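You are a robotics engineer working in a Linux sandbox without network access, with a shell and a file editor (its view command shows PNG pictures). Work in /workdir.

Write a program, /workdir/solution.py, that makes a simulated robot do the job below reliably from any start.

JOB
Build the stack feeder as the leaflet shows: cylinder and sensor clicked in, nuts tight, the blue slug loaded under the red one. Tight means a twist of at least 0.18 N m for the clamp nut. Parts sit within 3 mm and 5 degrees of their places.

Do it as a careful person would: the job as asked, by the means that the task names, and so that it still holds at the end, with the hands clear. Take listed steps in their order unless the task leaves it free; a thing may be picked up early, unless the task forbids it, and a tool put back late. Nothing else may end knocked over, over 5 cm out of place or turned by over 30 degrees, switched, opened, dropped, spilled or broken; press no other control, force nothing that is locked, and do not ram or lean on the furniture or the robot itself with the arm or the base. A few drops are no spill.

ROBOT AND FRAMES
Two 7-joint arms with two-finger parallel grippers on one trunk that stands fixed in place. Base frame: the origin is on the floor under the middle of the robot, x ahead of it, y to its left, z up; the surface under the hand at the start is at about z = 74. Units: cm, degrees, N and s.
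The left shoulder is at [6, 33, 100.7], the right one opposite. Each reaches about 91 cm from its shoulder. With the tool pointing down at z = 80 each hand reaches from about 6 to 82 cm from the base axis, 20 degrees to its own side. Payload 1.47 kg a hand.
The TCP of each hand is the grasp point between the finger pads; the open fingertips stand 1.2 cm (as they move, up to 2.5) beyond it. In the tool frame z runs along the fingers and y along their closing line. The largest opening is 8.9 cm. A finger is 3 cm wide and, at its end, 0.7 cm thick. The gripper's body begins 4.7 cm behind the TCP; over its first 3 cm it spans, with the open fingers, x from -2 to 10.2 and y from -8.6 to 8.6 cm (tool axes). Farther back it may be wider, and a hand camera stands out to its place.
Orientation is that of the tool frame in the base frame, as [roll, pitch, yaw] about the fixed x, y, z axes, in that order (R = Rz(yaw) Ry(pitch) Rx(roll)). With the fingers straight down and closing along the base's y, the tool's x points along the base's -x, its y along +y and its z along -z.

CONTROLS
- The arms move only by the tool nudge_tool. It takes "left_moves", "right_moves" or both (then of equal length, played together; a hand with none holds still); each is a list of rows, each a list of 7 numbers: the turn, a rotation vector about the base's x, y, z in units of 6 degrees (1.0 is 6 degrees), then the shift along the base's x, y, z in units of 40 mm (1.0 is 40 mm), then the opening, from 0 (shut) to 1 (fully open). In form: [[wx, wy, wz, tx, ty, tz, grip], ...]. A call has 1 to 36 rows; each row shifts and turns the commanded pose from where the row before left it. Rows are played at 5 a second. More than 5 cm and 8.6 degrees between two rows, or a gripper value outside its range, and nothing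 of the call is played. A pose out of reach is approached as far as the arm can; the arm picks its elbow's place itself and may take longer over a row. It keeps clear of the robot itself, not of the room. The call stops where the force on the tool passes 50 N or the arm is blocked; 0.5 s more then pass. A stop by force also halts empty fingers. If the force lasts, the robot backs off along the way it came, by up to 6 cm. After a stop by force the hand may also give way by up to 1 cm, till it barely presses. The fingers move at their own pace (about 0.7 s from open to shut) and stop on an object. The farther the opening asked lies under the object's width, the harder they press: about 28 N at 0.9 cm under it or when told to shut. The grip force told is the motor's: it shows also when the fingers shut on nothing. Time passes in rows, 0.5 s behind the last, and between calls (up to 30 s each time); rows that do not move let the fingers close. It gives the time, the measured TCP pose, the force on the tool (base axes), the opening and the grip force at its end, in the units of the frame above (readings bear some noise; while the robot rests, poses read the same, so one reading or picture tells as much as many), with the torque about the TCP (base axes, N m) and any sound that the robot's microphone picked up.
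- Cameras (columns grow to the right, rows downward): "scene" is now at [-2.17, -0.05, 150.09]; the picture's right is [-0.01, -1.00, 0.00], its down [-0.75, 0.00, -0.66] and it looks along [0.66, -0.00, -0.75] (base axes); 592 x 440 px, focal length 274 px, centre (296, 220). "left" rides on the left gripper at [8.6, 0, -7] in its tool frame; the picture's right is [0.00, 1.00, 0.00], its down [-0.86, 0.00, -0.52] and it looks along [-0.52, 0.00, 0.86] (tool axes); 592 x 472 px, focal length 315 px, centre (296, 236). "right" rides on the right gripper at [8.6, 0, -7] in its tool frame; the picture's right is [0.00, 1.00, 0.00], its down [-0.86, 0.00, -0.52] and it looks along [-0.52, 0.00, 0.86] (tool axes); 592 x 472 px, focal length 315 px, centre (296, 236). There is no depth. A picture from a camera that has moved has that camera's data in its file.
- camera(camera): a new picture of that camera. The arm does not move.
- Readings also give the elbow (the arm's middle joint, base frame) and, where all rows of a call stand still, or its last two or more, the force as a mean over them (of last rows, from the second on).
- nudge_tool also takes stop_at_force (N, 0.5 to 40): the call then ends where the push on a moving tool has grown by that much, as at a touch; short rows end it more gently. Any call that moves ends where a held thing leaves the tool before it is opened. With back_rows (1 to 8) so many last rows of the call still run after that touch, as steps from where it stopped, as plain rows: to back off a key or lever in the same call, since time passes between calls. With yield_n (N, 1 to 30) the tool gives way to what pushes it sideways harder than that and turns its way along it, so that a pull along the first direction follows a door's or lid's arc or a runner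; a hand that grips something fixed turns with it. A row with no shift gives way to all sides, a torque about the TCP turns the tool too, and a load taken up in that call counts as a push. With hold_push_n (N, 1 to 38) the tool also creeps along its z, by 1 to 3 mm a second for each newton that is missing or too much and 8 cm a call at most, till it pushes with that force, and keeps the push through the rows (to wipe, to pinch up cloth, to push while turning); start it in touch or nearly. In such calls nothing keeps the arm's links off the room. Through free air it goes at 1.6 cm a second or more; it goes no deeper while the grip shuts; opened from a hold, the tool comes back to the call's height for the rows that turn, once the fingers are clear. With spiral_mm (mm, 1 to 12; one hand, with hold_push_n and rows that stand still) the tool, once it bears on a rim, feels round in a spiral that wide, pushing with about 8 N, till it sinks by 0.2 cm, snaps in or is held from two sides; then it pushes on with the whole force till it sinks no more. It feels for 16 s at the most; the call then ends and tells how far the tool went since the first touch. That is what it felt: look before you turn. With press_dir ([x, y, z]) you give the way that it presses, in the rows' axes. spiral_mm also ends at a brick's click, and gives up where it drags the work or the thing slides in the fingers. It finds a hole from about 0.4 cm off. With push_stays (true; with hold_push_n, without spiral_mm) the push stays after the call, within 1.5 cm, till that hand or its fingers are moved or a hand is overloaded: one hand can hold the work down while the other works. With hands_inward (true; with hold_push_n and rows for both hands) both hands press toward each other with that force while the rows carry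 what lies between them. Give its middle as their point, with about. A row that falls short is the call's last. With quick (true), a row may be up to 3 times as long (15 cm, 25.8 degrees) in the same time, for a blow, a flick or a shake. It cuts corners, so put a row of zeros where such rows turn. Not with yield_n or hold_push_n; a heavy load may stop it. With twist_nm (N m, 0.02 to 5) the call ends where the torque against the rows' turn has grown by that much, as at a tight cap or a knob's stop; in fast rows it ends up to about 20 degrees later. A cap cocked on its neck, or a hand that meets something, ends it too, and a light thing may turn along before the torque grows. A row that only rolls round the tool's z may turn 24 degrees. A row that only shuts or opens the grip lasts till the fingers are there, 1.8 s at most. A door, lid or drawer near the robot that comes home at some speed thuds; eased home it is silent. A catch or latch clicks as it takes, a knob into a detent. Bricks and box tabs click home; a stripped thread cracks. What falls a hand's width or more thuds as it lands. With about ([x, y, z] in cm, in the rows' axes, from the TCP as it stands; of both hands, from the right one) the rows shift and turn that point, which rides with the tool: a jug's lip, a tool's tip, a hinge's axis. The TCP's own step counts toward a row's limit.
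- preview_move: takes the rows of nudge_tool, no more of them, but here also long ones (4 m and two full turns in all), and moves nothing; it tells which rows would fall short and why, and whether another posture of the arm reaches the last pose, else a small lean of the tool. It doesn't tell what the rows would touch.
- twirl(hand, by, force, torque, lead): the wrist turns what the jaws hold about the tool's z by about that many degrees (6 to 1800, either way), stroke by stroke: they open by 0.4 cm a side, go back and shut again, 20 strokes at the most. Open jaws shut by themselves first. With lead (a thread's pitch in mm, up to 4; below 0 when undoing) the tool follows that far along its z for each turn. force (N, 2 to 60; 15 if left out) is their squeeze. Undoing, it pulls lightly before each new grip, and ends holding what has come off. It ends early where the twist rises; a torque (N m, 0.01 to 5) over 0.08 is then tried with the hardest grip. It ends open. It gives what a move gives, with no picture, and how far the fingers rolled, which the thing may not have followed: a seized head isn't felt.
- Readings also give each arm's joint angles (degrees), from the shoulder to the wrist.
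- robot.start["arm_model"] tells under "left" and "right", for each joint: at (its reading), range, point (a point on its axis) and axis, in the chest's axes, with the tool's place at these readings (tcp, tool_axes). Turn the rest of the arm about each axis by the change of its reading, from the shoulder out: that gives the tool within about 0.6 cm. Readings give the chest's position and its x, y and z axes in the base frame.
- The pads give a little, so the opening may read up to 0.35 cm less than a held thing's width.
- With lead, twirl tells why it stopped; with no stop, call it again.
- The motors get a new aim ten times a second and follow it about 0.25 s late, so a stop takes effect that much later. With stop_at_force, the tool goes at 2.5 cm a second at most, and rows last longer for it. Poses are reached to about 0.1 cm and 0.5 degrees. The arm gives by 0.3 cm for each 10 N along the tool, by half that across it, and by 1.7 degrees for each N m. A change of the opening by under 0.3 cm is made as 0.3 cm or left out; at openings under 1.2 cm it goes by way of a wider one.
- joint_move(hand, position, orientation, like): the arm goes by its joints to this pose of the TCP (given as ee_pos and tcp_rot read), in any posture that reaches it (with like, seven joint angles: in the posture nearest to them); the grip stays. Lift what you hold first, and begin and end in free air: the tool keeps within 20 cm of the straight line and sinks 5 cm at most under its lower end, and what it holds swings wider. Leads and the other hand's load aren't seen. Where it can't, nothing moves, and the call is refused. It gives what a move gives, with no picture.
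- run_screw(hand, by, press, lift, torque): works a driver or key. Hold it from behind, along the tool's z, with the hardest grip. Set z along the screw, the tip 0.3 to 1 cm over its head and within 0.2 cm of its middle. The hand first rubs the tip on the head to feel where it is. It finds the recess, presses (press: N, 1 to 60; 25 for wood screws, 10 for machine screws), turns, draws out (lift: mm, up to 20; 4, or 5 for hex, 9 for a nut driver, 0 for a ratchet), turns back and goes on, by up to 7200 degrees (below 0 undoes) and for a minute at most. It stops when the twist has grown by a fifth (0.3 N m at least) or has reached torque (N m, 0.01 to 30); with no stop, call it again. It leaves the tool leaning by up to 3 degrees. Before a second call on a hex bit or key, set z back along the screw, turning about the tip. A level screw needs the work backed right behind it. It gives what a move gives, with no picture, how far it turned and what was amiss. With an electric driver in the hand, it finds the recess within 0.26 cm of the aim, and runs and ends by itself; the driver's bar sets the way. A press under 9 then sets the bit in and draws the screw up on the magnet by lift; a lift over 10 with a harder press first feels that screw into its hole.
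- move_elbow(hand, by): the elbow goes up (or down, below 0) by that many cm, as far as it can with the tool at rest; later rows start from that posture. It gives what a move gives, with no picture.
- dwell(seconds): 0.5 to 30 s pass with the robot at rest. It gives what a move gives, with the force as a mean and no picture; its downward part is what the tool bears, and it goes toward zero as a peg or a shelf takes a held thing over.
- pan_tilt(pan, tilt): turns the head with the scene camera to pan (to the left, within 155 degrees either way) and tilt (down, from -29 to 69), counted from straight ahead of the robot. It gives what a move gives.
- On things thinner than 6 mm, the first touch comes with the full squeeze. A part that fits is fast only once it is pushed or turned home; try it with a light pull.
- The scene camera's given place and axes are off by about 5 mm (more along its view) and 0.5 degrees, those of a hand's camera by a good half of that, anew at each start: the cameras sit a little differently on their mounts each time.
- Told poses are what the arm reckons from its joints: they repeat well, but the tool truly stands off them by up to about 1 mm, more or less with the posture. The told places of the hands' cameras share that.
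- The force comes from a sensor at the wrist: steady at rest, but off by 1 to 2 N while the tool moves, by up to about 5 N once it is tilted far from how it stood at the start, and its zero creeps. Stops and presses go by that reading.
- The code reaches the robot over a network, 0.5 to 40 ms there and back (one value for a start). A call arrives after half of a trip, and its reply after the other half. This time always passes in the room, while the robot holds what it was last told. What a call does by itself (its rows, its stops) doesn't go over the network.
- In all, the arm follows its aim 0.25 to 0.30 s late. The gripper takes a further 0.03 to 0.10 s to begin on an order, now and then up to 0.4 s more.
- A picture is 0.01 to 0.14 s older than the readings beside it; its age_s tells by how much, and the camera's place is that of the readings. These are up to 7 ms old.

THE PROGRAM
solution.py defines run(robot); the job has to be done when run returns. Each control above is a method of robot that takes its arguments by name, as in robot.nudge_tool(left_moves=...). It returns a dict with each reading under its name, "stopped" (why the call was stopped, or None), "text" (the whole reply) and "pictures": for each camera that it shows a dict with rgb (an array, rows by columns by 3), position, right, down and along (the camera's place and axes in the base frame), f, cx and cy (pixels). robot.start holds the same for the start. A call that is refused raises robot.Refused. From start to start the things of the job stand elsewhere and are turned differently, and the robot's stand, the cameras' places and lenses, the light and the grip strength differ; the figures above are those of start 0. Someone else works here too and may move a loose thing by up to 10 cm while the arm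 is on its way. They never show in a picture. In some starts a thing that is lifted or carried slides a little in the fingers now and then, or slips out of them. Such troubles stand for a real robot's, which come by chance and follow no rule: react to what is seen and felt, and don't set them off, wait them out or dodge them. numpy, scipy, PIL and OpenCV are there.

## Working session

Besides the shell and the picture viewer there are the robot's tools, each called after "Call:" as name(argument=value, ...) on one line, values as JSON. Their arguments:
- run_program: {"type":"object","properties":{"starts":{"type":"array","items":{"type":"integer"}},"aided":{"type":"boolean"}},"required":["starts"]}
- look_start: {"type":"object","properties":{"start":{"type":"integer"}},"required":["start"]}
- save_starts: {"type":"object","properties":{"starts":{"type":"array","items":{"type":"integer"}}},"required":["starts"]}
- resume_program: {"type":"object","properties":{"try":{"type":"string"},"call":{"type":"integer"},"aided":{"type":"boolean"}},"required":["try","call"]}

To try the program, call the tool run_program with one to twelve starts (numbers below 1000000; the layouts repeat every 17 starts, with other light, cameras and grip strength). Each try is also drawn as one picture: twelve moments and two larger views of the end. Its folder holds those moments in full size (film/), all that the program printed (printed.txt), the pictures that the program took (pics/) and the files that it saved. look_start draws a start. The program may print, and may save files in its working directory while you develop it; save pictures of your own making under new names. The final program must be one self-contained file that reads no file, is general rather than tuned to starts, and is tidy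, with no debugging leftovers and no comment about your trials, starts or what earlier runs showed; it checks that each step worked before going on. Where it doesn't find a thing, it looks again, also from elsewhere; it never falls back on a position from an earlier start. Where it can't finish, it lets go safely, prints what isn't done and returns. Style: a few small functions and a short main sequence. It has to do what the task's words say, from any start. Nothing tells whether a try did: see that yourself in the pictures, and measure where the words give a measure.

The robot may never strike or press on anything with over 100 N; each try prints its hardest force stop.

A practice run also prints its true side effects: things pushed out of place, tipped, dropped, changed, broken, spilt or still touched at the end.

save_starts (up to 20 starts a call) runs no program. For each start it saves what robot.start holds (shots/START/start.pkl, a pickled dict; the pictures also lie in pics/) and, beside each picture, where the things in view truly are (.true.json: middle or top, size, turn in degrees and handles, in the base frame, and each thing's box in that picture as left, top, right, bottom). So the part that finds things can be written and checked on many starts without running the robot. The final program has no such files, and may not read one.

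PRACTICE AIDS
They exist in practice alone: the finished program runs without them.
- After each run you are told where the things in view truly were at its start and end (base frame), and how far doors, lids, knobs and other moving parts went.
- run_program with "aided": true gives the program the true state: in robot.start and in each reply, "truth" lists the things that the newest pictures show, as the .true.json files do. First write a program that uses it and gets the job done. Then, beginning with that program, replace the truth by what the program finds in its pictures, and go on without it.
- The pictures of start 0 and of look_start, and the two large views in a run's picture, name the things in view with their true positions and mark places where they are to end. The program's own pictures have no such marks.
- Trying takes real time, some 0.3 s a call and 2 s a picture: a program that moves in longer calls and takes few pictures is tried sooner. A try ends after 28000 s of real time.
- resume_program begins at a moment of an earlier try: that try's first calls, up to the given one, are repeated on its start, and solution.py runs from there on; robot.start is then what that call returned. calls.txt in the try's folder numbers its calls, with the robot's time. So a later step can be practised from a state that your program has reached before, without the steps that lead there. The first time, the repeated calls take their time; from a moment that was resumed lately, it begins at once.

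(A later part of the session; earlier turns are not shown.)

```bash
cd /workdir && wc -l src/*.py && cat src/a_head.py src/b_shapes.py
```

```text
   50 src/a_head.py
  222 src/b_shapes.py
  180 src/c_vision.py
  152 src/d_arm.py
  159 src/e_plan.py
  209 src/f_look.py
  275 src/g_handle.py
 1247 total
"""Builds the stack feeder of the leaflet.

Each part is found in the pictures, measured by fitting its edge model, regrasped on the table
if it lies the wrong way or out of reach, lined up over its place by the hand camera and put in
by feel. Lengths are in cm, angles in degrees, poses are 4 x 4 matrices in the base frame.
"""
from collections import namedtuple
from contextlib import suppress
from copy import copy
from dataclasses import dataclass
from functools import cache, cached_property
from itertools import product

import cv2
import numpy as np
from numpy.linalg import inv, norm
from scipy.spatial.transform import Rotation


class Trouble(Exception):
    """A step did not work out and has to be tried afresh."""


# ---------------------------------------------------------------- poses

def pose(shift=(0, 0, 0), turn=(0, 0, 0)):
    T = np.eye(4)
    T[:3, :3] = cv2.Rodrigues(np.radians(np.array(turn, float)))[0]
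    T[:3, 3] = shift
    return T


def spin(angle):
    return pose(turn=(0, 0, angle))


def raised(T, height):
    return pose((0, 0, height)) @ T


def apply(T, points):
    return np.asarray(points) @ T[:3, :3].T + T[:3, 3]


def turn_between(A, B):
    return Rotation.from_matrix(B[:3, :3] @ A[:3, :3].T).as_rotvec(degrees=True)


DOWN = pose(turn=(0, 180, 0))
TABLE = 74


# ---------------------------------------------------------------- shapes

def prism(outline, low, high, axis=2):
    """A convex solid: its face planes, and samples of its edges with direction and both face normals."""
    count, up = len(outline), np.eye(3)[axis]
    foot, head = (np.roll(np.c_[outline, np.full(count, z)], axis + 1, 1) for z in (low, high))
    sides = np.cross(np.roll(foot, -1, 0) - foot, up)
    sides /= norm(sides, axis=1, keepdims=True)
    samples = []
    for i in range(count):
        edges = [(head[i - 1], head[i], sides[i - 1], up, False)]
        if high - low > 0.03:
            edges += [(foot[i - 1], foot[i], sides[i - 1], -up, False),
                      (foot[i], head[i], sides[i - 1], sides[i], count > 4)]
        for a, b, face, other_face, smooth in edges:
            pieces = int(norm(b - a) / 0.273) + 1
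            samples += [[*(a + (k + 0.5) / pieces * (b - a)), *((b - a) / pieces), *face, *other_face, smooth]
                        for k in range(pieces)]
    planes = np.vstack([np.c_[sides, (sides * foot).sum(1)], [*up, high], [*-up, -low]])
    return planes, np.array(samples)


def box(x, y, z):
    """Each extent is a pair of limits or a half width."""
    (x0, x1), (y0, y1), (z0, z1) = (sorted(v) if np.ndim(v) else (-v, v) for v in (x, y, z))
    return prism(np.array([(x0, y0), (x1, y0), (x1, y1), (x0, y1)]), z0, z1)


def rod(radius, span, at=(0, 0), axis=2):
    angles = np.linspace(0, 2 * np.pi, 32 if radius > 0.8 else 16, endpoint=False)
    radius *= 1 + angles[1] ** 2 / 12
    return prism(radius * np.c_[np.cos(angles), np.sin(angles)] + at, *span, axis)


def both(solid):
    """The solid for the side -1 and for the side +1."""
    return solid(-1), solid(1)


class Shape:
    """A union of solids, whose rounded edges seem to lie inside their faces by the bevel."""

    def __init__(self, *solids, bevel=0.005):
        self.solids, self.bevel = solids, bevel
        samples = np.vstack([samples for _, samples in solids])
        self.points = samples[:, :3]
        touching = sum((self.points @ planes[:, :3].T - planes[:, 3]).max(1) < 0.004 for planes, _ in solids)
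        self.edges = samples[touching == 1]

    def moved(self, T):
        """The solids of the shape at the pose T."""
        turn = T[:3, :3].T
        return [(np.c_[planes[:, :3] @ turn, planes[:, 3] + planes[:, :3] @ turn @ T[:3, 3]],
                 np.c_[(apply(T, samples[:, :3]), *(samples[:, k:k + 3] @ turn for k in (3, 6, 9)), samples[:, 12])])
                for planes, samples in self.solids]

    def middle(self, T=np.eye(4)):
        points = apply(T, self.points)
        return (points.min(0) + points.max(0)) / 2

    def entry(self, eye, points):
        """At which share of the way from the eye to each point the shape is met; inf where it is not."""
        first = np.full(len(points), np.inf)
        for planes, _ in self.solids:
            start = (planes[:, :3] @ eye - planes[:, 3] + 0.004)[:, None]
            slope = planes[:, :3] @ (points - eye).T + 1e-12
            share = -start / slope
            enters, leaves = np.where(slope < 0, share, 0).max(0), np.where(slope > 0, share, np.inf).min(0)
            first = np.where((enters > 0) & (enters < leaves), np.minimum(first, enters), first)
        return first

    def seen_from(self, eye):
        """The edge samples that show, and their directions."""
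        sight = eye - self.edges[:, :3]
        one, other = ((self.edges[:, k:k + 3] * sight).sum(1) > 0 for k in (6, 9))
        edges = self.edges[np.where(self.edges[:, 12] > 0, one ^ other, one | other)]
        edges = edges[self.entry(eye, edges[:, :3]) >= 1]
        return edges[:, :3] - self.bevel * (edges[:, 6:9] + edges[:, 9:12]) * (1 - edges[:, 12:]), edges[:, 3:6]


def finger_length(opening):
    """How far the fingertips stand beyond the TCP."""
    return np.sqrt(5.3 ** 2 - (opening / 2 - 1) ** 2) - 2.81


def hand_boxes(opening):
    tip, pad = finger_length(opening), opening / 2
    links = [(0, 0.72, 0, 3.75), (0.7, 1.2, 1.55, 3.75), (0.3, 2, 3.7, 5.7), (1, 3.6, 5.2, 7), (2, 4.9, 6.6, 8.6)]
    fingers = [((-1.55, 1.55), (side * (pad + inner), side * (pad + outer)), (tip - near, tip - far))
               for side in (-1, 1) for inner, outer, near, far in links]
    return fingers + [((-2, 2), (-5, 5), (-4.7, -8)), ((-5.8, 3.8), (-5, 5), (-8, -15)),
                      ((3.8, 11), (-1.5, 1.5), (-6.6, -10)), ((-5, 5), (-5, 5), (-15, -28))]


@cache
def hand_shape(opening):
    return Shape(*(box(*extents) for extents in hand_boxes(opening)))


@cache
def hand_points(opening):
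    """Points on the hand's surface, so close together near the fingers that no stud fits between them."""
    points = []
    for extents in hand_boxes(opening):
        step = 1.1 if max(extents[2]) > -10 else 3
        cloud = np.array(list(product(*(np.linspace(a, b, int(abs(b - a) / step) + 2) for a, b in extents))))
        points.append(cloud[((cloud == cloud[0]) | (cloud == cloud[-1])).any(1)])
    return np.vstack(points)


PLATE = Shape(
    box(14.5, 6, (-1.2, 0)), box((-10.82, -0.77), (-4.77, -3.61), (0, 0.02)),
    box((-11.84, -2.76), 1.25, (0, 0.15)), box((-1.4, -1.05), 1.9, (0, 0.55)),
    box((11.91, 12.91), (3.4, 4.2), (0, 1.5)),
    *both(lambda s: rod(0.3, (0, 4.4), (7.2, 4.2 * s))),
    *both(lambda s: box((-7.3 + 4.61 * s, -7.3 + 4.82 * s), 0.88, (0, 0.72))),
    *(box(x, (2.07 * s, 2.49 * s), (0, 0.85)) for x in ((-1.39, 4.15), (10.23, 13.98)) for s in (-1, 1)),
    *(box(x, (1.37 * s, 1.62 * s), (0, 1.14)) for x in ((-11.55, -10.44), (-4.16, -3.05)) for s in (-1, 1)))
PUSHER = Shape(
    box((-1.5, 3), 2, (0, 2.2)), box((-3, -1.5), 2, (0, 0.65)),
    *both(lambda s: box((-3, -2.1), (0.4 * s, 2 * s), (0.65, 2.2))),
    *both(lambda s: box((-2.1, -1.5), (0.8 * s, 2 * s), (0.65, 2.2))), bevel=0.025)
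CYLINDER = Shape(
    rod(1.1, (-2.9, 2.9), axis=0), rod(0.25, (4.5, 7.4), axis=0), rod(0.68, (7.4, 7.7), axis=0),
    *both(lambda s: box((2.9 * s, 4.5 * s), 1.3, 1.3)),
    *both(lambda s: rod(0.43, (1.3, 2.25), (3.7 * s, 0))), bevel=0.02)
SENSOR = Shape(box(1, 0.8, (0, 4)), box(0.53, 0.42, (-0.04, 0)), box(1.01, 0.81, (1.38, 1.42)),
               box(0.6, (-0.84, -0.8), (1.8, 3.5)), bevel=0.035)
BRIDGE = Shape(
    box(2.8, 5.4, (2.7, 3.5)), rod(2.8, (3.5, 4.7)), rod(2.45, (4.7, 4.72)),
    *both(lambda s: box(2.8, (2.1 * s, 5.4 * s), (0, 2.7))), *both(lambda s: rod(0.34, (3.5, 3.52), (0, 4.2 * s))))
NUT = Shape(rod(1.28, (1.8, 3)), rod(0.72, (0.25, 1.8)), rod(0.95, (0, 0.25)), rod(0.32, (3, 3.02)), bevel=0.015)
TUBE = Shape(rod(2.4, (0, 10)))
SLUG = Shape(rod(2, (0, 2.5)), bevel=0.04)
LEAFLET = Shape(*Shape(box(21, (0, 29.7), (-0.02, 0))).moved(pose((0, 0, 0.55), (61, 0, 0))))


# ---------------------------------------------------------------- parts

X, Y, Z = np.eye(3)
Handle = namedtuple("Handle", "middle across width depth round_about", defaults=[None])
Grasp = namedtuple("Grasp", "tool middle width cost")
UPRIGHT, SIDES, ENDS, OVER = [(0, 0, 0)], [(90, 0, 0), (-90, 0, 0)], [(0, 90, 0), (0, -90, 0)], [(180, 0, 0)]
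GAP = 0.8  # by so much the fingers open wider than a part


@dataclass
class Part:
    name: str
    shape: Shape
    colour: str
    place: tuple       # on the plate
    entry: float       # so far above its place it first meets the assembly
    lies: list         # the turns in which it can lie, the right one first
    handles: list      # where it can be held, the best one first
    symmetry: int = 1  # it fits in so many turns about the vertical
    tips_from: tuple = ()  # turns from which it falls into the right one
    base: str = "plate"    # the thing that it is lined up with
    push: float = 0        # the force that clicks it in
    thread: float = 0      # so far it is screwed down
    overtravel: float = 0.4  # by so much it is lowered past its place, to be sure that it bears

    def resting(self, turn):
        """The pose in which the part lies on the origin."""
        T = pose(turn=turn)
        return pose((*-self.shape.middle(T)[:2], -apply(T, self.shape.points)[:, 2].min())) @ T

    @cached_property
    def grasps(self):
        grasps = []
        pitches = np.add.outer((0, 90, 180, 270), (-30, -15, -7, 0, 7, 15, 30, 45)).ravel()
        for rank, handle in enumerate(self.handles):
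            axis, step = (Z, 180) if handle.round_about is None else (handle.round_about, 22.5)
            side = np.roll(handle.across, 1)
            start = pose(handle.middle)
            start[:3, :3] = np.c_[np.cross(handle.across, side), handle.across, side]
            for angle, pitch in product(np.arange(0, 180, step), pitches):
                for flip in (0, 180):
                    T = pose(handle.middle, axis * angle) @ pose(-np.array(handle.middle)) @ start
                    T = T @ pose(turn=Y * pitch) @ spin(flip)
                    depth = min(handle.depth, self.room_for_fingers(T, handle.width))
                    if depth > -0.35:
                        tool = T @ pose(Z * (depth - finger_length(handle.width)))
                        grasps.append(Grasp(tool, handle.middle, handle.width, rank + 2 * (handle.depth - depth)))
        return grasps

    def room_for_fingers(self, T, width):
        """How far fingertips can go along T before they near a face on which the part may lie."""
        tips = apply(T, list(product((-1.55, 1.55), np.array((-1, 1)) * ((width + GAP) / 2 + 0.72), (0,))))
        low, high, way = self.shape.points.min(0), self.shape.points.max(0), T[:3, 2]
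        room = np.where(way > 0, high - tips.max(0), tips.min(0) - low) - 0.2
        facing = np.abs(way) > 0.45
        return (room[facing] / np.abs(way[facing])).min()


def nut(name, y):
    return Part(name, NUT, "black", (7.2, y, 3.5), 1, UPRIGHT + ENDS[:1] + OVER + [(0, 79, 0)],
                [Handle((0, 0, 2.4), X, 2.6, 0.8, Z), Handle((0, 0, 1.5), Z, 3, 0.5)], symmetry=16, thread=0.45)


def slug(colour):
    return Part(colour + " slug", SLUG, colour, (7.2, 0, 12.7), 0.8, UPRIGHT + ENDS[:1],
                [Handle((0, 0, 1.25), X, 4, 0, Z), Handle((0, 0, 1.25), Z, 2.5, 0.5)],
                symmetry=16, base="tube", overtravel=0)


PARTS = [
    Part("pusher", PUSHER, "tan", (2.05, 0, 0), 0.85, UPRIGHT + SIDES + ENDS + OVER,
         [Handle((0, 0, 1.1), Y, 4, 0), Handle((0, 0, 1.1), X, 6, 0.2), Handle((0.5, 0, 1.1), Z, 2.2, 0.5)]),
    Part("cylinder", CYLINDER, "silver", (-7.3, 0, 1.45), 1.45, UPRIGHT + SIDES,
         [Handle((0, 0, 0), Y, 2.2, 0.7, X)], tips_from=((30, 0, 0), (-30, 0, 0)), push=30),
    Part("sensor", SENSOR, "yellow", (12.41, 3.8, 0.18), 1.3, UPRIGHT + SIDES + ENDS + OVER,
         [Handle((0, 0, 2.2), X, 2, 0.6), Handle((0, 0, 2.2), Y, 1.6, 0.4)], push=25),
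    Part("bridge", BRIDGE, "orange", (7.2, 0, 0), 4.4, UPRIGHT + SIDES[:1] + ENDS[:1] + OVER,
         [Handle((0, 0, 3.1), X, 5.6, 0.55), Handle((0, 3.8, 1.9), X, 5.6, 0.5), Handle((0, 4.4, 1.75), Z, 3.5, 0.5)],
         symmetry=2),
    nut("near nut", -4.2), nut("far nut", 4.2),
    Part("tube", TUBE, "green", (7.2, 0, 3.5), 1.2, UPRIGHT + ENDS[:1],
         [Handle((0, 0, 7.5), X, 4.8, 0.5, Z)], symmetry=16, base="bridge"),
    slug("blue"), slug("red")]
```

```bash
cd /workdir && cat src/d_arm.py src/f_look.py
```

```text
# ---------------------------------------------------------------- arms

OPEN = 8.9
REACH = 64.7        # greatest distance from the shoulder to the wrist
WRIST = 24.7, 7.6   # the wrist lies so far behind the TCP and so far beside the tool's axis
ELBOW_UP = [-29, -25, 0, 135, 0, 70, -90]


def lean_of(T):
    """The rotation vector that tips a hand that points down into the direction of T."""
    axis = np.cross((0, 0, -1), T[:3, 2])
    return axis / max(norm(axis), 1e-9) * np.degrees(np.arccos(np.clip(-T[2, 2], -1, 1)))


class Arm:
    def __init__(self, robot, side):
        self.robot, self.side = robot, side
        self.sign = 1 if side == "left" else -1
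        self.shoulder = np.add(robot.start["arm_model"][side]["point"][0], robot.start["chest position"])
        self.home = 33, 48 * self.sign, 103
        self.camera_fix = np.eye(4)
        self.opening = OPEN
        self.parked = False
        self.heard = ""
        self.read(robot.start)

    def read(self, reply):
        self.tool = pose(reply[self.side + "_ee_pos"])
        self.tool[:3, :3] = Rotation.from_euler("xyz", reply[self.side + "_tcp_rot"], degrees=True).as_matrix()
        self.width = reply[self.side + "_gripper_width"]
        self.roll = reply[self.side + "_joint angles"][6]
        self.heard += str(reply.get("heard", ""))
        return reply

    def stretch(self, T):
        """The distance from shoulder to wrist that tool poses need."""
        z = T[..., :3, 2]
        v = T[..., :3, 3] - WRIST[0] * z - self.shoulder
        along = (v * z).sum(-1)
        return np.hypot(along, norm(np.cross(v, z), axis=-1) - WRIST[1])

    def bearing(self, point):
        return np.degrees(np.arctan2(point[..., 1] - self.shoulder[1], point[..., 0] - self.shoulder[0]))

    def winding(self, T):
        """How far the wrist is wound up, 0 to 360; at both ends the camera is on the shoulder's side."""
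        x, z = T[..., :3, 0], T[..., :3, 2]
        level = x[..., :2] + z[..., :2] * (x[..., 2] / (1 - z[..., 2] + 1e-9))[..., None]
        yaw = np.degrees(np.arctan2(-level[..., 1], -level[..., 0]))
        return self.sign * (yaw - self.bearing(T[..., :3, 3])) % 360

    def strain(self, T, lean):
        """The cost of tool poses that lean by so much; inf where the arm cannot take them."""
        stretch, wound = self.stretch(T), np.abs(self.winding(T) - 180)
        bearing = np.radians(self.bearing(T[..., :3, 3]))
        outward = T[..., 0, 2] * np.cos(bearing) + T[..., 1, 2] * np.sin(bearing)
        able = (stretch <= REACH) & (wound < 165 - 0.7 * lean) & (outward < 0.55)
        return np.where(able, lean / 25 + (wound / 165) ** 8 + (stretch / REACH) ** 8 / 2, np.inf)

    def posed(self, point, winding, lean=(0, 0, 0)):
        point = np.array(point, float)
        return pose(point, lean) @ spin(self.bearing(point) + self.sign * winding) @ DOWN

    def within_reach(self, T, margin=0):
        """T, leaning outward about the TCP as little as the arm's length allows."""
        bearing = np.radians(self.bearing(T[:3, 3]))
        step = pose(turn=(0.25 * np.sin(bearing), -0.25 * np.cos(bearing), 0))[:3, :3]
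        T = T.copy()
        for _ in range(160):
            if self.stretch(T) <= REACH - margin:
                break
            T[:3, :3] = step @ T[:3, :3]
        return T

    def path(self, A, B, step=3.5):
        """Poses along the straight line from A to B that do not wind the wrist past its ends."""
        ends = np.array([[*T[:3, 3], self.winding(T), *lean_of(T)] for T in (A, B)])
        count = int(norm(B[:3, 3] - A[:3, 3]) / step) + 1
        while True:
            between = np.linspace(*ends, count + 1)[1:]
            poses = [self.within_reach(self.posed(v[:3], v[3], v[4:])) for v in between]
            widest = max(norm(turn_between(*pair)) for pair in zip([A] + poses, poses))
            if widest < 8 or count > 200:
                return poses
            count = int(count * widest / 7.5) + 1

    def play(self, poses, **options):
        """Takes the tool through the poses in as few calls as possible and returns the last reply."""
        self.parked = False
        grip = float(np.clip(self.opening / OPEN, 0, 1))
        rows = [[*(turn_between(A, B) / 6).tolist(), *((B[:3, 3] - A[:3, 3]) / 4).tolist(), grip]
                for A, B in zip([self.tool] + poses, poses)]
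        for first in range(0, len(rows), 36):
            reply = self.read(self.robot.nudge_tool(**{self.side + "_moves": rows[first:first + 36]}, **options))
            if reply["stopped"]:
                break
        return reply

    def go(self, *targets, step=3):
        poses = [self.tool]
        for T in targets:
            poses += self.path(poses[-1], T, step)
        stopped = self.play(poses[1:])["stopped"]
        if stopped:
            raise Trouble(stopped)
        if norm(self.tool[:3, 3] - targets[-1][:3, 3]) > 0.2:
            self.ease(targets[-1])
        if norm(self.tool[:3, 3] - targets[-1][:3, 3]) > 0.6:
            raise Trouble(f"the {self.side} hand did not get to its aim")

    def touches(self, target, force=4, step=0.12):
        """Goes slowly to the target, and tells whether a touch stopped it."""
        return bool(self.play(self.path(self.tool, target, step), stop_at_force=force)["stopped"])

    def ease(self, target):
        if self.touches(target, 8, 0.5):
            raise Trouble(f"the {self.side} hand met something")

    def lower(self, target, force=4, step=0.12):
        """Goes down until the load bears, and returns there, as the hand gives way after a touch."""
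        if self.touches(target, force, step):
            bearing = self.tool
            self.rest()
            self.play([bearing])

    def press(self, force, poses=None, **options):
        self.play(poses or [self.tool] * 8, hold_push_n=force, press_dir=[0, 0, -1], **options)

    def rest(self):
        self.read(self.robot.dwell(seconds=0.5))

    def grip(self, opening):
        self.opening = opening
        self.play([self.tool])

    def unwind(self):
        """Rolls the wrist to the middle of its range."""
        angles = np.linspace(0, self.sign * self.roll, int(abs(self.roll) / 15) + 2)[1:]
        self.play([self.tool @ spin(angle) for angle in angles])

    def park(self):
        angles = Rotation.from_matrix(self.posed(self.home, 90)[:3, :3]).as_euler("xyz", degrees=True).tolist()
        self.read(self.robot.joint_move(hand=self.side, position=list(self.home), orientation=angles, like=ELBOW_UP))
        self.parked = True

    def look(self):
        self.rest()
        picture = Picture(self.robot.camera(camera=self.side)["pictures"][self.side], self.camera_fix)
        picture.screens = [(hand_shape(round(self.width, 1)), self.tool)]
        return picture


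# ---------------------------------------------------------------- looking

CAMERA = 8.65, 0, -7  # where a hand's camera sits


def travel(arm, target, around, load=np.empty((0, 3))):
    """Takes the hand, and the points of its load, over everything on the table to the target."""
    points = np.vstack([hand_points(round(arm.width, 1)), hand_points(round(arm.opening or arm.width, 1)), load])
    ends = arm.tool, target
    height = max(T[2, 3] + around.shortfall(apply(T, points)) for T in [arm.tool] + arm.path(*ends, 1))
    arm.go(*(raised(T, max(0, height - T[2, 3])) for T in ends))
    if height > target[2, 3] + 0.01:
        arm.ease(target)


def look_from(arm, T, around):
    T = arm.within_reach(T)
    arm.opening = OPEN
    travel(arm, raised(T, max(0, around.shortfall(apply(T, hand_points(OPEN))))), around)
    return arm.look()


def look_at(arm, point, winding, around, height=15):
    return look_from(arm, arm.posed((*point[:2], TABLE + height), winding) @ pose((3, 0, 0)), around)


class Bench:
    """The robot, and what is known of the table: the plate, the leaflet and the parts that are built in."""

    def __init__(self, robot):
        self.robot = robot
        self.arms = [Arm(robot, "left"), Arm(robot, "right")]
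        self.scene_fix = np.eye(4)
        self.things = {}
        self.around = None
        self.let_go_at = []

    @property
    def known(self):
        return list(self.things.values())

    def place_of(self, part):
        return self.things["plate"][1] @ pose(part.place)

    def nearest_arm(self, point):
        """The arm nearest to the point, with the other one out of its way."""
        near = min(self.arms, key=lambda arm: norm(point - arm.shoulder))
        self.clear_for(near)
        return near

    def clear_for(self, arm):
        self.withdraw(*(other for other in self.arms if other is not arm))

    def withdraw(self, *arms):
        for arm in arms:
            if not arm.parked:
                if self.around:
                    with suppress(Trouble):
                        travel(arm, arm.posed(arm.home, np.clip(arm.winding(arm.tool), 45, 315)), self.around)
                arm.park()

    def overview(self):
        self.withdraw(*self.arms)
        return Picture(self.robot.camera(camera="scene")["pictures"]["scene"], self.scene_fix)

    def scan(self):
        scene = self.overview()
        self.around = Surroundings(self.known, [scene])
        return scene

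    def look_round(self, point):
        arm = self.nearest_arm(point)
        windings = sorted((45, 315), key=lambda winding: abs(winding - arm.winding(arm.tool)))
        return [look_at(arm, point, winding, self.around) for winding in windings]


def calibrate_hand(arm, plate):
    """Looks at the plate from all round, corrects the hand's camera by it and returns the pictures and the plate."""
    pictures = []
    for winding in (20, 120, 220, 320):
        T = arm.posed((*plate[:2, 3], TABLE + 19), winding) @ pose((3, 0, 0))
        T[0, 3] = min(T[0, 3], plate[0, 3])
        arm.go(arm.within_reach(T))
        pictures.append(arm.look())
    arm.park()
    fix, found = calibrate(pictures, best_fit(PLATE, [plate], pictures, 3, 0.2, 1).pose)
    print("calibrated", arm.side, fix[:3, 3], turn_between(np.eye(4), fix), found.pose[:3, 3], round(found.support, 2))  #D
    if found.support < 0.6:
        raise Trouble("the base plate is not found")
    arm.camera_fix = arm.camera_fix @ fix
    for picture in pictures:
        picture.pose = picture.told @ arm.camera_fix
    return pictures, found.pose


def survey(bench, _setbacks):
    """Finds the plate and the leaflet, and corrects all cameras by the plate."""
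    bench.robot.pan_tilt(pan=0, tilt=50)
    scene = bench.overview()
    facing = [spin(angle) for angle in range(-124, -55, 2)]
    plate = best_fit(PLATE, [pose((65, 0, TABLE + 1.2)) @ T for T in facing], [scene], 22, 0.6, 1).pose
    views = []
    for arm in bench.arms:
        pictures, plate = calibrate_hand(arm, plate)
        views += pictures
    plate = fit(PLATE, plate, views).pose
    scene.pose = pose(plate[:3, 3] - best_fit(PLATE, [plate], [scene], 4, 0.3, 1).pose[:3, 3]) @ scene.pose
    bench.scene_fix = inv(scene.told) @ scene.pose
    leaflet = best_fit(LEAFLET, [pose((80, 0, TABLE)) @ T for T in facing], [scene], 25, 0.6, 1).pose
    leaflet = best_fit(LEAFLET, [leaflet], [scene, *views], 3, 0.2, 1).pose
    bench.things = {"plate": (PLATE, plate), "leaflet": (LEAFLET, leaflet)}
    return True


def coloured(part, T, picture):
    """The share of the part at T that shows its colour."""
    middle = part.shape.middle()
    points = apply(T, middle + 0.7 * (part.shape.points - middle))
    return picture.shows(part.colour, points[None])[0, ~picture.hidden(points)].mean()


def recognise(part, spot, pictures, thorough):
    """The pose of the part near the spot: on the table or, if thorough, also on top of other things."""
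    lies = [spin(yaw) @ part.resting(turn) for turn in part.lies for yaw in range(0, 360, 8)]
    tries = [([0], 3, 0.2, LEVEL)] + thorough * [([0], 7, 0.25, LEVEL), ([0.7, 1.3, 2.1, 3.4, 4.8], 5, 0.25, TUMBLED)]
    for heights, radius, step, spread in tries:
        poses = [pose((*spot[:2], TABLE + height)) @ T for height in heights for T in lies]
        found = best_fit(part.shape, poses, pictures, radius, step, 16, spread)
        shares = [coloured(part, found.pose, picture) for picture in pictures]
        print("recognised", part.name, spot, found.pose[:3, 3], turn_between(np.eye(4), found.pose).round(), round(found.support, 2), np.round(shares, 2))  #D
        debug(pictures[-1], [(part.shape, found.pose)], "r")  #D
        if found.support > 0.5 and max(shares) > 0.25:
            return found.pose


def places_to_look(bench, part, scene, thorough):
    yield from bench.let_go_at[-1:]
    yield from sightings(part, scene, bench.known)[:2]
    if thorough:
        yield bench.place_of(part)[:3, 3]
        yield from bench.let_go_at[-3:-1]
        for point in product((48, 68), (35, 12), (TABLE,)):
            for side in (1, -1):
                view = np.multiply(point, (1, side, 1))
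                picture = look_at(bench.nearest_arm(view), view, 60, bench.around, 27)
                yield from sightings(part, picture, bench.known)[:1]


def find(bench, part, thorough):
    """The pose of the loose part; also maps its surroundings."""
    scene = bench.scan()
    for spot in places_to_look(bench, part, scene, thorough):
        pictures = bench.look_round(spot)
        for picture in pictures:
            picture.screens += [thing for thing in bench.known if thing[0] is part.shape]
        T = recognise(part, spot, pictures, thorough)
        if T is not None:
            bench.around = Surroundings(bench.known, [scene, *pictures], [(part.shape, T)])
            return T
    raise Trouble("it is nowhere to be seen")


def slug_offset(bench):
    """Looks in at the outlet: by how much the blue slug's foot stands out of its place; None if it is not there."""
    plate = bench.things["plate"][1]
    view = plate @ pose((16, 0, 8)) @ spin(180) @ DOWN
    picture = look_from(bench.nearest_arm(apply(plate, 45 * X)), view, bench.around)
    picture.screens += [thing for name, thing in bench.things.items() if name != "plate"]
    plate = fit(PLATE, plate, [picture], BUILT_IN).pose
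    offsets, angles = np.arange(-0.8, 6, 0.02), np.linspace(-0.4, 0.4, 15)
    rims = np.c_[7.2 + 1.96 * np.cos(angles), 1.96 * np.sin(angles), 0.04 + 0 * angles] + offsets[:, None, None] * X
    colours = sample(picture.image, picture.project(apply(plate, rims))).mean(1)
    blueness = (colours[:, 2] - colours[:, 0]) / colours.sum(1)
    drops = blueness[:-14] - blueness[14:]
    print("  outlet", offsets[drops.argmax() + 7].round(2), drops.max().round(3), blueness[::10][:14])  #D
    debug(picture, [(SLUG, plate @ pose((7.2 + offsets[drops.argmax() + 7], 0, 0)))], "o")  #D
    return offsets[drops.argmax() + 7] if blueness.max() > 0.17 and drops.max() > 0.04 else None


def red_on_top(bench, slug):
    """Looks down the tube whether the red slug is on top in it, and no higher than on one other."""
    mouth = bench.place_of(slug)
    level = raised(mouth, 2.5 - slug.place[2])
    arm = bench.nearest_arm(mouth[:3, 3])
    over = arm.posed(mouth[:3, 3] + 15 * Z, 180) @ pose(turn=(0, 14, 0)) @ pose(-np.array(CAMERA))
    picture = look_from(arm, over, bench.around)
    found = fit(SLUG, level, [picture], (0.1, 0.1, 2, 0.01, 0.01, 0.01))
    top = sample(picture.image, picture.project(apply(level, grid((-1, 1), (-1, 1), 0.25, 2.5)))).mean((0, 1))
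    print("  in tube", (found.pose - level)[:3, 3], round(found.support, 2), top)  #D
    debug(picture, [(SLUG, found.pose)], "c")  #D
    return found.support > 0.5 and (found.pose - level)[2, 3] < 1.2 and top[0] > 1.2 * top[2]


def sits(bench, part, proud=0):
    """Looks whether the part is in its place, or at most so far above it."""
    if part.shape is SLUG:
        return red_on_top(bench, part) if part.colour == "red" else slug_offset(bench) is not None
    pictures = bench.look_round(bench.place_of(part)[:3, 3])
    for picture in pictures:
        picture.screens += [thing for name, thing in bench.things.items() if name != "plate"]
    place = fit(*bench.things["plate"], pictures, BUILT_IN).pose @ pose(part.place)
    found = fit(part.shape, raised(place, proud / 2), pictures, PUT_IN)
    off = (found.pose - place)[:3, 3]
    print("  sits", off, turn_between(place, found.pose).round(1), round(found.support, 2), np.round([coloured(part, found.pose, picture) for picture in pictures], 2))  #D
    debug(pictures[-1], [(part.shape, found.pose)], "c")  #D
    return (found.support > 0.45 and max(coloured(part, found.pose, picture) for picture in pictures) > 0.25
            and norm(off[:2]) < 0.27 and off[2] < 0.25 + proud and norm(turn_between(place, found.pose)) < 4.5)
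```

```bash
cd /workdir && cat src/g_handle.py; cat x_dev.py
```

```text
# ---------------------------------------------------------------- handling

def backed(T, distance):
    return T @ pose((0, 0, -distance))


class Hold:
    """A part in the fingers of an arm."""

    def __init__(self, arm, part, grasp):
        self.arm, self.part, self.grasp = arm, part, grasp
        self.offset = inv(grasp.tool)

    @property
    def pose(self):
        return self.arm.tool @ self.offset

    @property
    def firm(self):
        return self.arm.opening == 0 and -0.5 < self.arm.width - self.grasp.width < 0.3

    def tool_for(self, T):
        return T @ inv(self.offset)

    def height_over(self, T):
        return self.pose[2, 3] - T[2, 3]

    def measure(self):
        """Looks whether the part has slid in the fingers, and returns the picture."""
        picture = self.arm.look()
        if not self.firm:
            raise Trouble("it has slipped out of the fingers")
        pivot = self.arm.tool @ pose(apply(self.offset, self.grasp.middle))
        found = fit(self.part.shape, self.pose, [picture], STEADY, (10, 6, 4, 2.5, 2), pivot)
        steady = found  #D
        best = found.support + 0.08
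        for x, z, pitch in product((-0.5, 0, 0.5), (-0.5, 0, 0.5, 1, 1.5), (-24, -12, 0, 12, 24)):
            T = pivot @ pose((x, 0, z), (0, pitch, 0)) @ inv(pivot) @ self.pose
            slid = fit(self.part.shape, T, [picture], SWUNG if pitch else SLID, (10, 6, 4, 2.5, 2), pivot)
            sideways = norm((slid.pose @ inv(self.pose) @ pivot - pivot)[:2, 3])
            likely = slid.support - 0.15 * sideways - 0.12 * bool(pitch)
            if likely > best:
                found, best = slid, likely
        for one in (steady, found)[:1 + (found is not steady)]:  #D
            change = inv(pivot) @ one.pose @ inv(self.pose) @ pivot  #D
            print("  in hand" if one is steady else " SLID", change[:3, 3], turn_between(np.eye(4), change).round(1), round(one.support, 2), end="")  #D
        keep(self, picture)  #D
        self.offset = inv(self.arm.tool) @ found.pose
        print("", truth_of(self.part, self.pose))  #D
        debug(picture, [(self.part.shape, self.pose)])  #D
        picture.screens.append((self.part.shape, self.pose))
        return picture

    def release(self):
        self.arm.grip(self.grasp.width + GAP)
        self.arm.play(self.arm.path(self.arm.tool, backed(self.arm.tool, 3.5), 0.7))


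def pick(bench, hold, start):
    arm, part = hold.arm, hold.part
    bench.clear_for(arm)
    arm.opening = hold.grasp.width + GAP
    travel(arm, backed(hold.tool_for(start), 4), bench.around.including(part.shape, start))
    picture = arm.look()
    found = fit(part.shape, start, [picture], (0.2, 0.2, 0.001, 0.01, 0.01, 2))
    print("  before grasp", (found.pose - start)[:3, 3], turn_between(start, found.pose).round(1), round(found.support, 2), truth_of(part, found.pose))  #D
    debug(picture, [(part.shape, found.pose)])  #D
    if found.support < 0.42:
        raise Trouble("it has been moved")
    target = hold.tool_for(found.pose)
    arm.ease(backed(target, 3))
    if arm.touches(target, 5, 0.3):
        raise Trouble("the fingers met something")
    arm.grip(0)
    hold.offset = pose((inv(arm.tool) @ target)[:3, 3] * (1, 0, 1)) @ hold.offset
    print("  gripped", arm.width, (inv(arm.tool) @ target)[:3, 3], turn_between(arm.tool, target).round(1))  #D
    if not hold.firm:
        raise Trouble("the fingers missed it")


def carry(bench, hold, target):
    hold.arm.go(raised(hold.arm.tool, 2), step=0.7)
    travel(hold.arm, hold.tool_for(target), bench.around, apply(hold.offset, hold.part.shape.points[::5]))


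def set_down(bench, hold, target):
    carry(bench, hold, raised(target, 1.8))
    hold.measure()
    hold.arm.ease(hold.tool_for(raised(target, 0.8)))
    hold.arm.lower(hold.tool_for(raised(target, -1)), 2.5, 0.08)
    print("  set down", (hold.pose - target)[:3, 3])  #D


def line_up(bench, hold, target):
    """Brings the part over its place, as the hand's camera sees both, and returns that place."""
    part = hold.part
    shape, base = bench.things[part.base]
    seat = inv(base) @ target
    carry(bench, hold, raised(target, part.entry + 1.2))
    for _ in range(4):
        picture = hold.measure()
        picture.screens += [thing for name, thing in bench.things.items() if name != part.base]
        found = fit(shape, base, [picture], BUILT_IN, pivot=pose(target[:3, 3]))
        debug(picture, [(shape, found.pose)], "b")  #D
        target = (found.pose if found.support > 0.45 else base) @ seat
        miss = (target - hold.pose)[:3, 3]
        print("  base", (target - base @ seat)[:3, 3], turn_between(base, found.pose).round(2), round(found.support, 2), "miss", miss, turn_between(hold.pose, target).round(1))  #D
        if norm(miss[:2]) < 0.12 and norm(turn_between(hold.pose, target)) < 1 and -miss[2] < part.entry + 0.8:
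            break
        hold.arm.ease(hold.tool_for(raised(target, part.entry + 0.5)))
    return target


def insert(bench, hold, target):
    """Lowers the part into its place, feeling for the way in where it bears on a rim."""
    part, arm = hold.part, hold.arm
    arm.heard = ""
    for reach in (2, 3, 4):
        target = line_up(bench, hold, target)
        arm.lower(hold.tool_for(raised(target, -part.overtravel)))
        print("  lowered", (hold.pose - target)[:3, 3])  #D
        if hold.firm and (part.push or hold.height_over(target) > part.thread + 0.22):
            arm.press(part.push or 8, spiral_mm=reach)
            print("  pressed", (hold.pose - target)[:3, 3])  #D
        if not hold.firm:
            raise Trouble("it has slipped out of the fingers")
        if "snap" in arm.heard or hold.height_over(target) < (0.1 if part.push else part.thread + 0.4):
            return
    raise Trouble("it does not go in")


def start_thread(hold):
    """Turns the nut so far that it cannot fall off its stud."""
    arm, axis = hold.arm, pose(hold.pose[:3, 3])
    arm.press(4, [arm.within_reach(axis @ spin(-angle) @ inv(axis) @ arm.tool) for angle in range(0, 40, 5)])


def tighten(bench, nut):
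    grip = bench.place_of(nut)[:3, 3] + (2.2 + finger_length(2.6)) * Z
    arm = bench.nearest_arm(grip)
    arm.opening = 2.6 + GAP
    target = arm.within_reach(arm.posed(grip, 180), margin=0.4)
    travel(arm, target, bench.around.including(NUT, raised(bench.place_of(nut), 1)))
    try:
        for _ in range(8):
            reply = arm.read(arm.robot.twirl(hand=arm.side, by=1800, lead=1, torque=0.28))
            print("  twirled", arm.tool[:3, 3] - grip, lean_of(arm.tool), arm.roll, arm.winding(arm.tool), arm.width)  #D
            arm.unwind()
            print("  unwound", arm.tool[:3, 3] - grip, lean_of(arm.tool), arm.roll, arm.winding(arm.tool), arm.width)  #D
            if "torque asked for" in (reply["stopped"] or ""):
                return
            if "hold nothing" in (reply["stopped"] or ""):
                break
            arm.go(target)
        raise Trouble("it does not get tight")
    finally:
        arm.go(backed(arm.tool, 3.5), step=0.7)


def push_slug(bench, offset):
    """Reaches in at the outlet with shut fingers and pushes the lower slug back by the offset."""
    plate = bench.things["plate"][1]
    arm = bench.nearest_arm(apply(plate, 45 * X))
    tips = [plate @ pose((9.43, 0, 0.8), (0, 235, 0)) @ spin(side) for side in (90, -90)]
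    pushed = backed(min(tips, key=lambda T: abs(arm.winding(T) - 180)), finger_length(0))
    clear = pose(plate[:3, 0] * (offset + 1.5)) @ pushed
    arm.grip(0)
    travel(arm, clear, bench.around)
    for _ in range(3):
        if arm.touches(pushed) or norm((pushed - arm.tool)[:3, 3]) < 0.08:
            break
        print("  pushed", (inv(plate) @ (arm.tool - pushed))[:3, 3])  #D
    print("  pushed", (inv(plate) @ (arm.tool - pushed))[:3, 3])  #D
    arm.go(raised(clear, 0.5), step=0.7)


def centre_slug(bench, allowed):
    """The lower slug may bounce toward the outlet when a slug lands; puts it back under the tube."""
    for pushes in range(4):
        offset = slug_offset(bench)
        if offset is None:
            break
        if offset < allowed + 0.03 * pushes:
            return
        push_slug(bench, offset)
    raise Trouble("the lower slug does not stay under the tube")


# ---------------------------------------------------------------- the job

def move_on(bench, part, setbacks, aside=False):
    """Takes the part one move nearer to its place, or to a free spot; tells whether it is there."""
    start = find(bench, part, thorough=setbacks > 0)
    goals = [pose(spot) for spot in bench.around.free_spots(4)] if aside else [bench.place_of(part)]
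    arm, grasp, target, final = plan(bench.arms, part, start, goals, bench.around, setbacks)
    print("plan", part.name, arm.side, final, grasp.width, "pick lean", lean_of(start @ grasp.tool).round(), arm.winding(start @ grasp.tool).round(), "place lean", lean_of(target @ grasp.tool).round(), arm.winding(target @ grasp.tool).round(), target[:3, 3].round(1), turn_between(np.eye(4), target).round())  #D
    hold = Hold(arm, part, grasp)
    try:
        pick(bench, hold, start)
        (insert if final and not aside else set_down)(bench, hold, target)
        if final and part.thread:
            start_thread(hold)
    except Trouble:
        if hold.firm:
            set_down(bench, hold, start)
        raise
    finally:
        if arm.opening == 0:
            bench.let_go_at.append(hold.pose[:3, 3])
            bench.around = bench.around.including(part.shape, hold.pose)
        hold.release()
    return final


def build_in(bench, part, setbacks):
    """Takes the part one move on, unless it is at its place already; there, fastens and checks it."""
    near = any(norm((spot - bench.place_of(part)[:3, 3])[:2]) < 8 for spot in bench.let_go_at)
    there = setbacks and near and sits(bench, part, part.thread)
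    if not there and not move_on(bench, part, setbacks):
        return False
    if part.thread:
        tighten(bench, part)
    if not sits(bench, part):
        raise Trouble("it does not sit in its place")
    if part.shape is SLUG:
        centre_slug(bench, 0.2 if part is PARTS[-1] else 0.8)
    else:
        bench.things[part.name] = part.shape, bench.place_of(part)
    return True


def make_room(bench, setbacks):
    """Sets the tall tube aside if it stands where the fingers have to turn the nuts."""
    studs = [bench.place_of(part)[:3, 3] for part in PARTS if part.shape is NUT]
    tube = next(part for part in PARTS if part.shape is TUBE)
    spots = sightings(tube, bench.scan(), bench.known)[:1]
    if any(norm((spot - stud)[:2]) < 10 for spot in spots for stud in studs):
        return move_on(bench, tube, setbacks, aside=True)
    return True


def persist(step, bench, *args):
    """Repeats the step, telling it of the setbacks in a row, until it reports that it is done."""
    setbacks = 0
    bench.let_go_at.clear()
    for _ in range(20):
        try:
            if step(bench, *args, setbacks):
                return
            setbacks = 0
        except Trouble as trouble:
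            print("TROUBLE", trouble, COUNT)  #D
            setbacks += 1
            if setbacks > 6:
                raise
    raise Trouble("it takes too many moves")


def run(robot):
    bench, remaining = Bench(robot), list(PARTS)
    try:
        persist(survey, bench)
        with suppress(Trouble):
            persist(make_room, bench)
        while remaining:
            print("=====", remaining[0].name, COUNT)  #D
            persist(build_in, bench, remaining[0])
            remaining.pop(0)
        print("The stack feeder is built.")
    except (Trouble, robot.Refused) as trouble:
        print(f"Not done: {', '.join(part.name for part in remaining)}. With the {remaining[0].name}: {trouble}.")
    with suppress(robot.Refused):
        bench.withdraw(*bench.arms)

import pickle, time, traceback
np.set_printoptions(precision=2, suppress=True, linewidth=200)
COUNT, KEPT, LAST = [0], [], {}
def debug(picture, things, tag=''):
    im = np.clip(picture.image * 200, 0, 255).astype('u1')
    im = cv2.resize(im, None, fx=2, fy=2, interpolation=cv2.INTER_CUBIC)
    for shape, T in things:
        for p in picture.outline(shape, T)[1]: cv2.circle(im, tuple(np.round((p * 2 + .5) * 8).astype(int)), 8, (255, 0, 255), -1, cv2.LINE_AA, 3)
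    cv2.imwrite('dbg_%03d%s.jpg' % (COUNT[0], tag), im[..., ::-1])
def keep(hold, picture):
    pickle.dump(dict(shot=LAST['shot'], fix=hold.arm.camera_fix, tool=hold.arm.tool, width=hold.arm.width, part=hold.part.name, offset=hold.offset, grasp=tuple(hold.grasp), truth=LAST.get('truth')), open('hold_%03d.pkl' % COUNT[0], 'wb'))
TN = {'pusher': 'feed pusher', 'cylinder': 'feed cylinder', 'sensor': 'light sensor', 'bridge': 'tube bridge', 'near nut': 'clamp nut', 'far nut': 'clamp nut', 'tube': 'stack tube', 'blue slug': 'test slug', 'red slug': 'test slug'}
def truth_of(part, T):
    t = LAST.get('truth')
    if not t: return ''
    if isinstance(t, dict): t = t.get('things', [])
    mid = apply(T, part.shape.middle())
    c = [x for x in t if x['name'] == TN[part.name]]
    if not c: return 'truth -'
    c = min(c, key=lambda x: norm(mid - x['centre']))
    return 'truth %s tilt %s/%.0f' % (np.array(c['centre']) - mid, c['tilt'], np.degrees(np.arccos(np.clip(T[2, 2], -1, 1))))
class Spy:
    def __init__(self, robot): self.robot = robot; self.start = robot.start; self.Refused = robot.Refused
    def __getattr__(self, name):
        def call(**kw):
            COUNT[0] += 1
            try: r = getattr(self.robot, name)(**kw)
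            except self.Refused as e: print('    REFUSED', COUNT, name, e); raise
            if name == 'camera': LAST['shot'] = {k: v for k, v in r['pictures'][kw['camera']].items()}; LAST['truth'] = r.get('truth')
            lines = [l[:230] for l in r['text'].split('\n') if not l.startswith(('left_', 'right_', 't:', 'chest', 'head')) and l.strip()]
            if lines and name != 'camera' and lines not in (['done'], ['ok']):
                print('    [%d t=%s %s %s] %s' % (COUNT[0], r.get('t'), name, {k: v for k, v in kw.items() if k in ('stop_at_force', 'hold_push_n', 'spiral_mm')} or '', ' | '.join(lines)))
            return r
        return call
main = run
def run(robot):
    try: main(Spy(robot))
    except Exception: print(traceback.format_exc())
    print(' ' * 2400 + '.')
```

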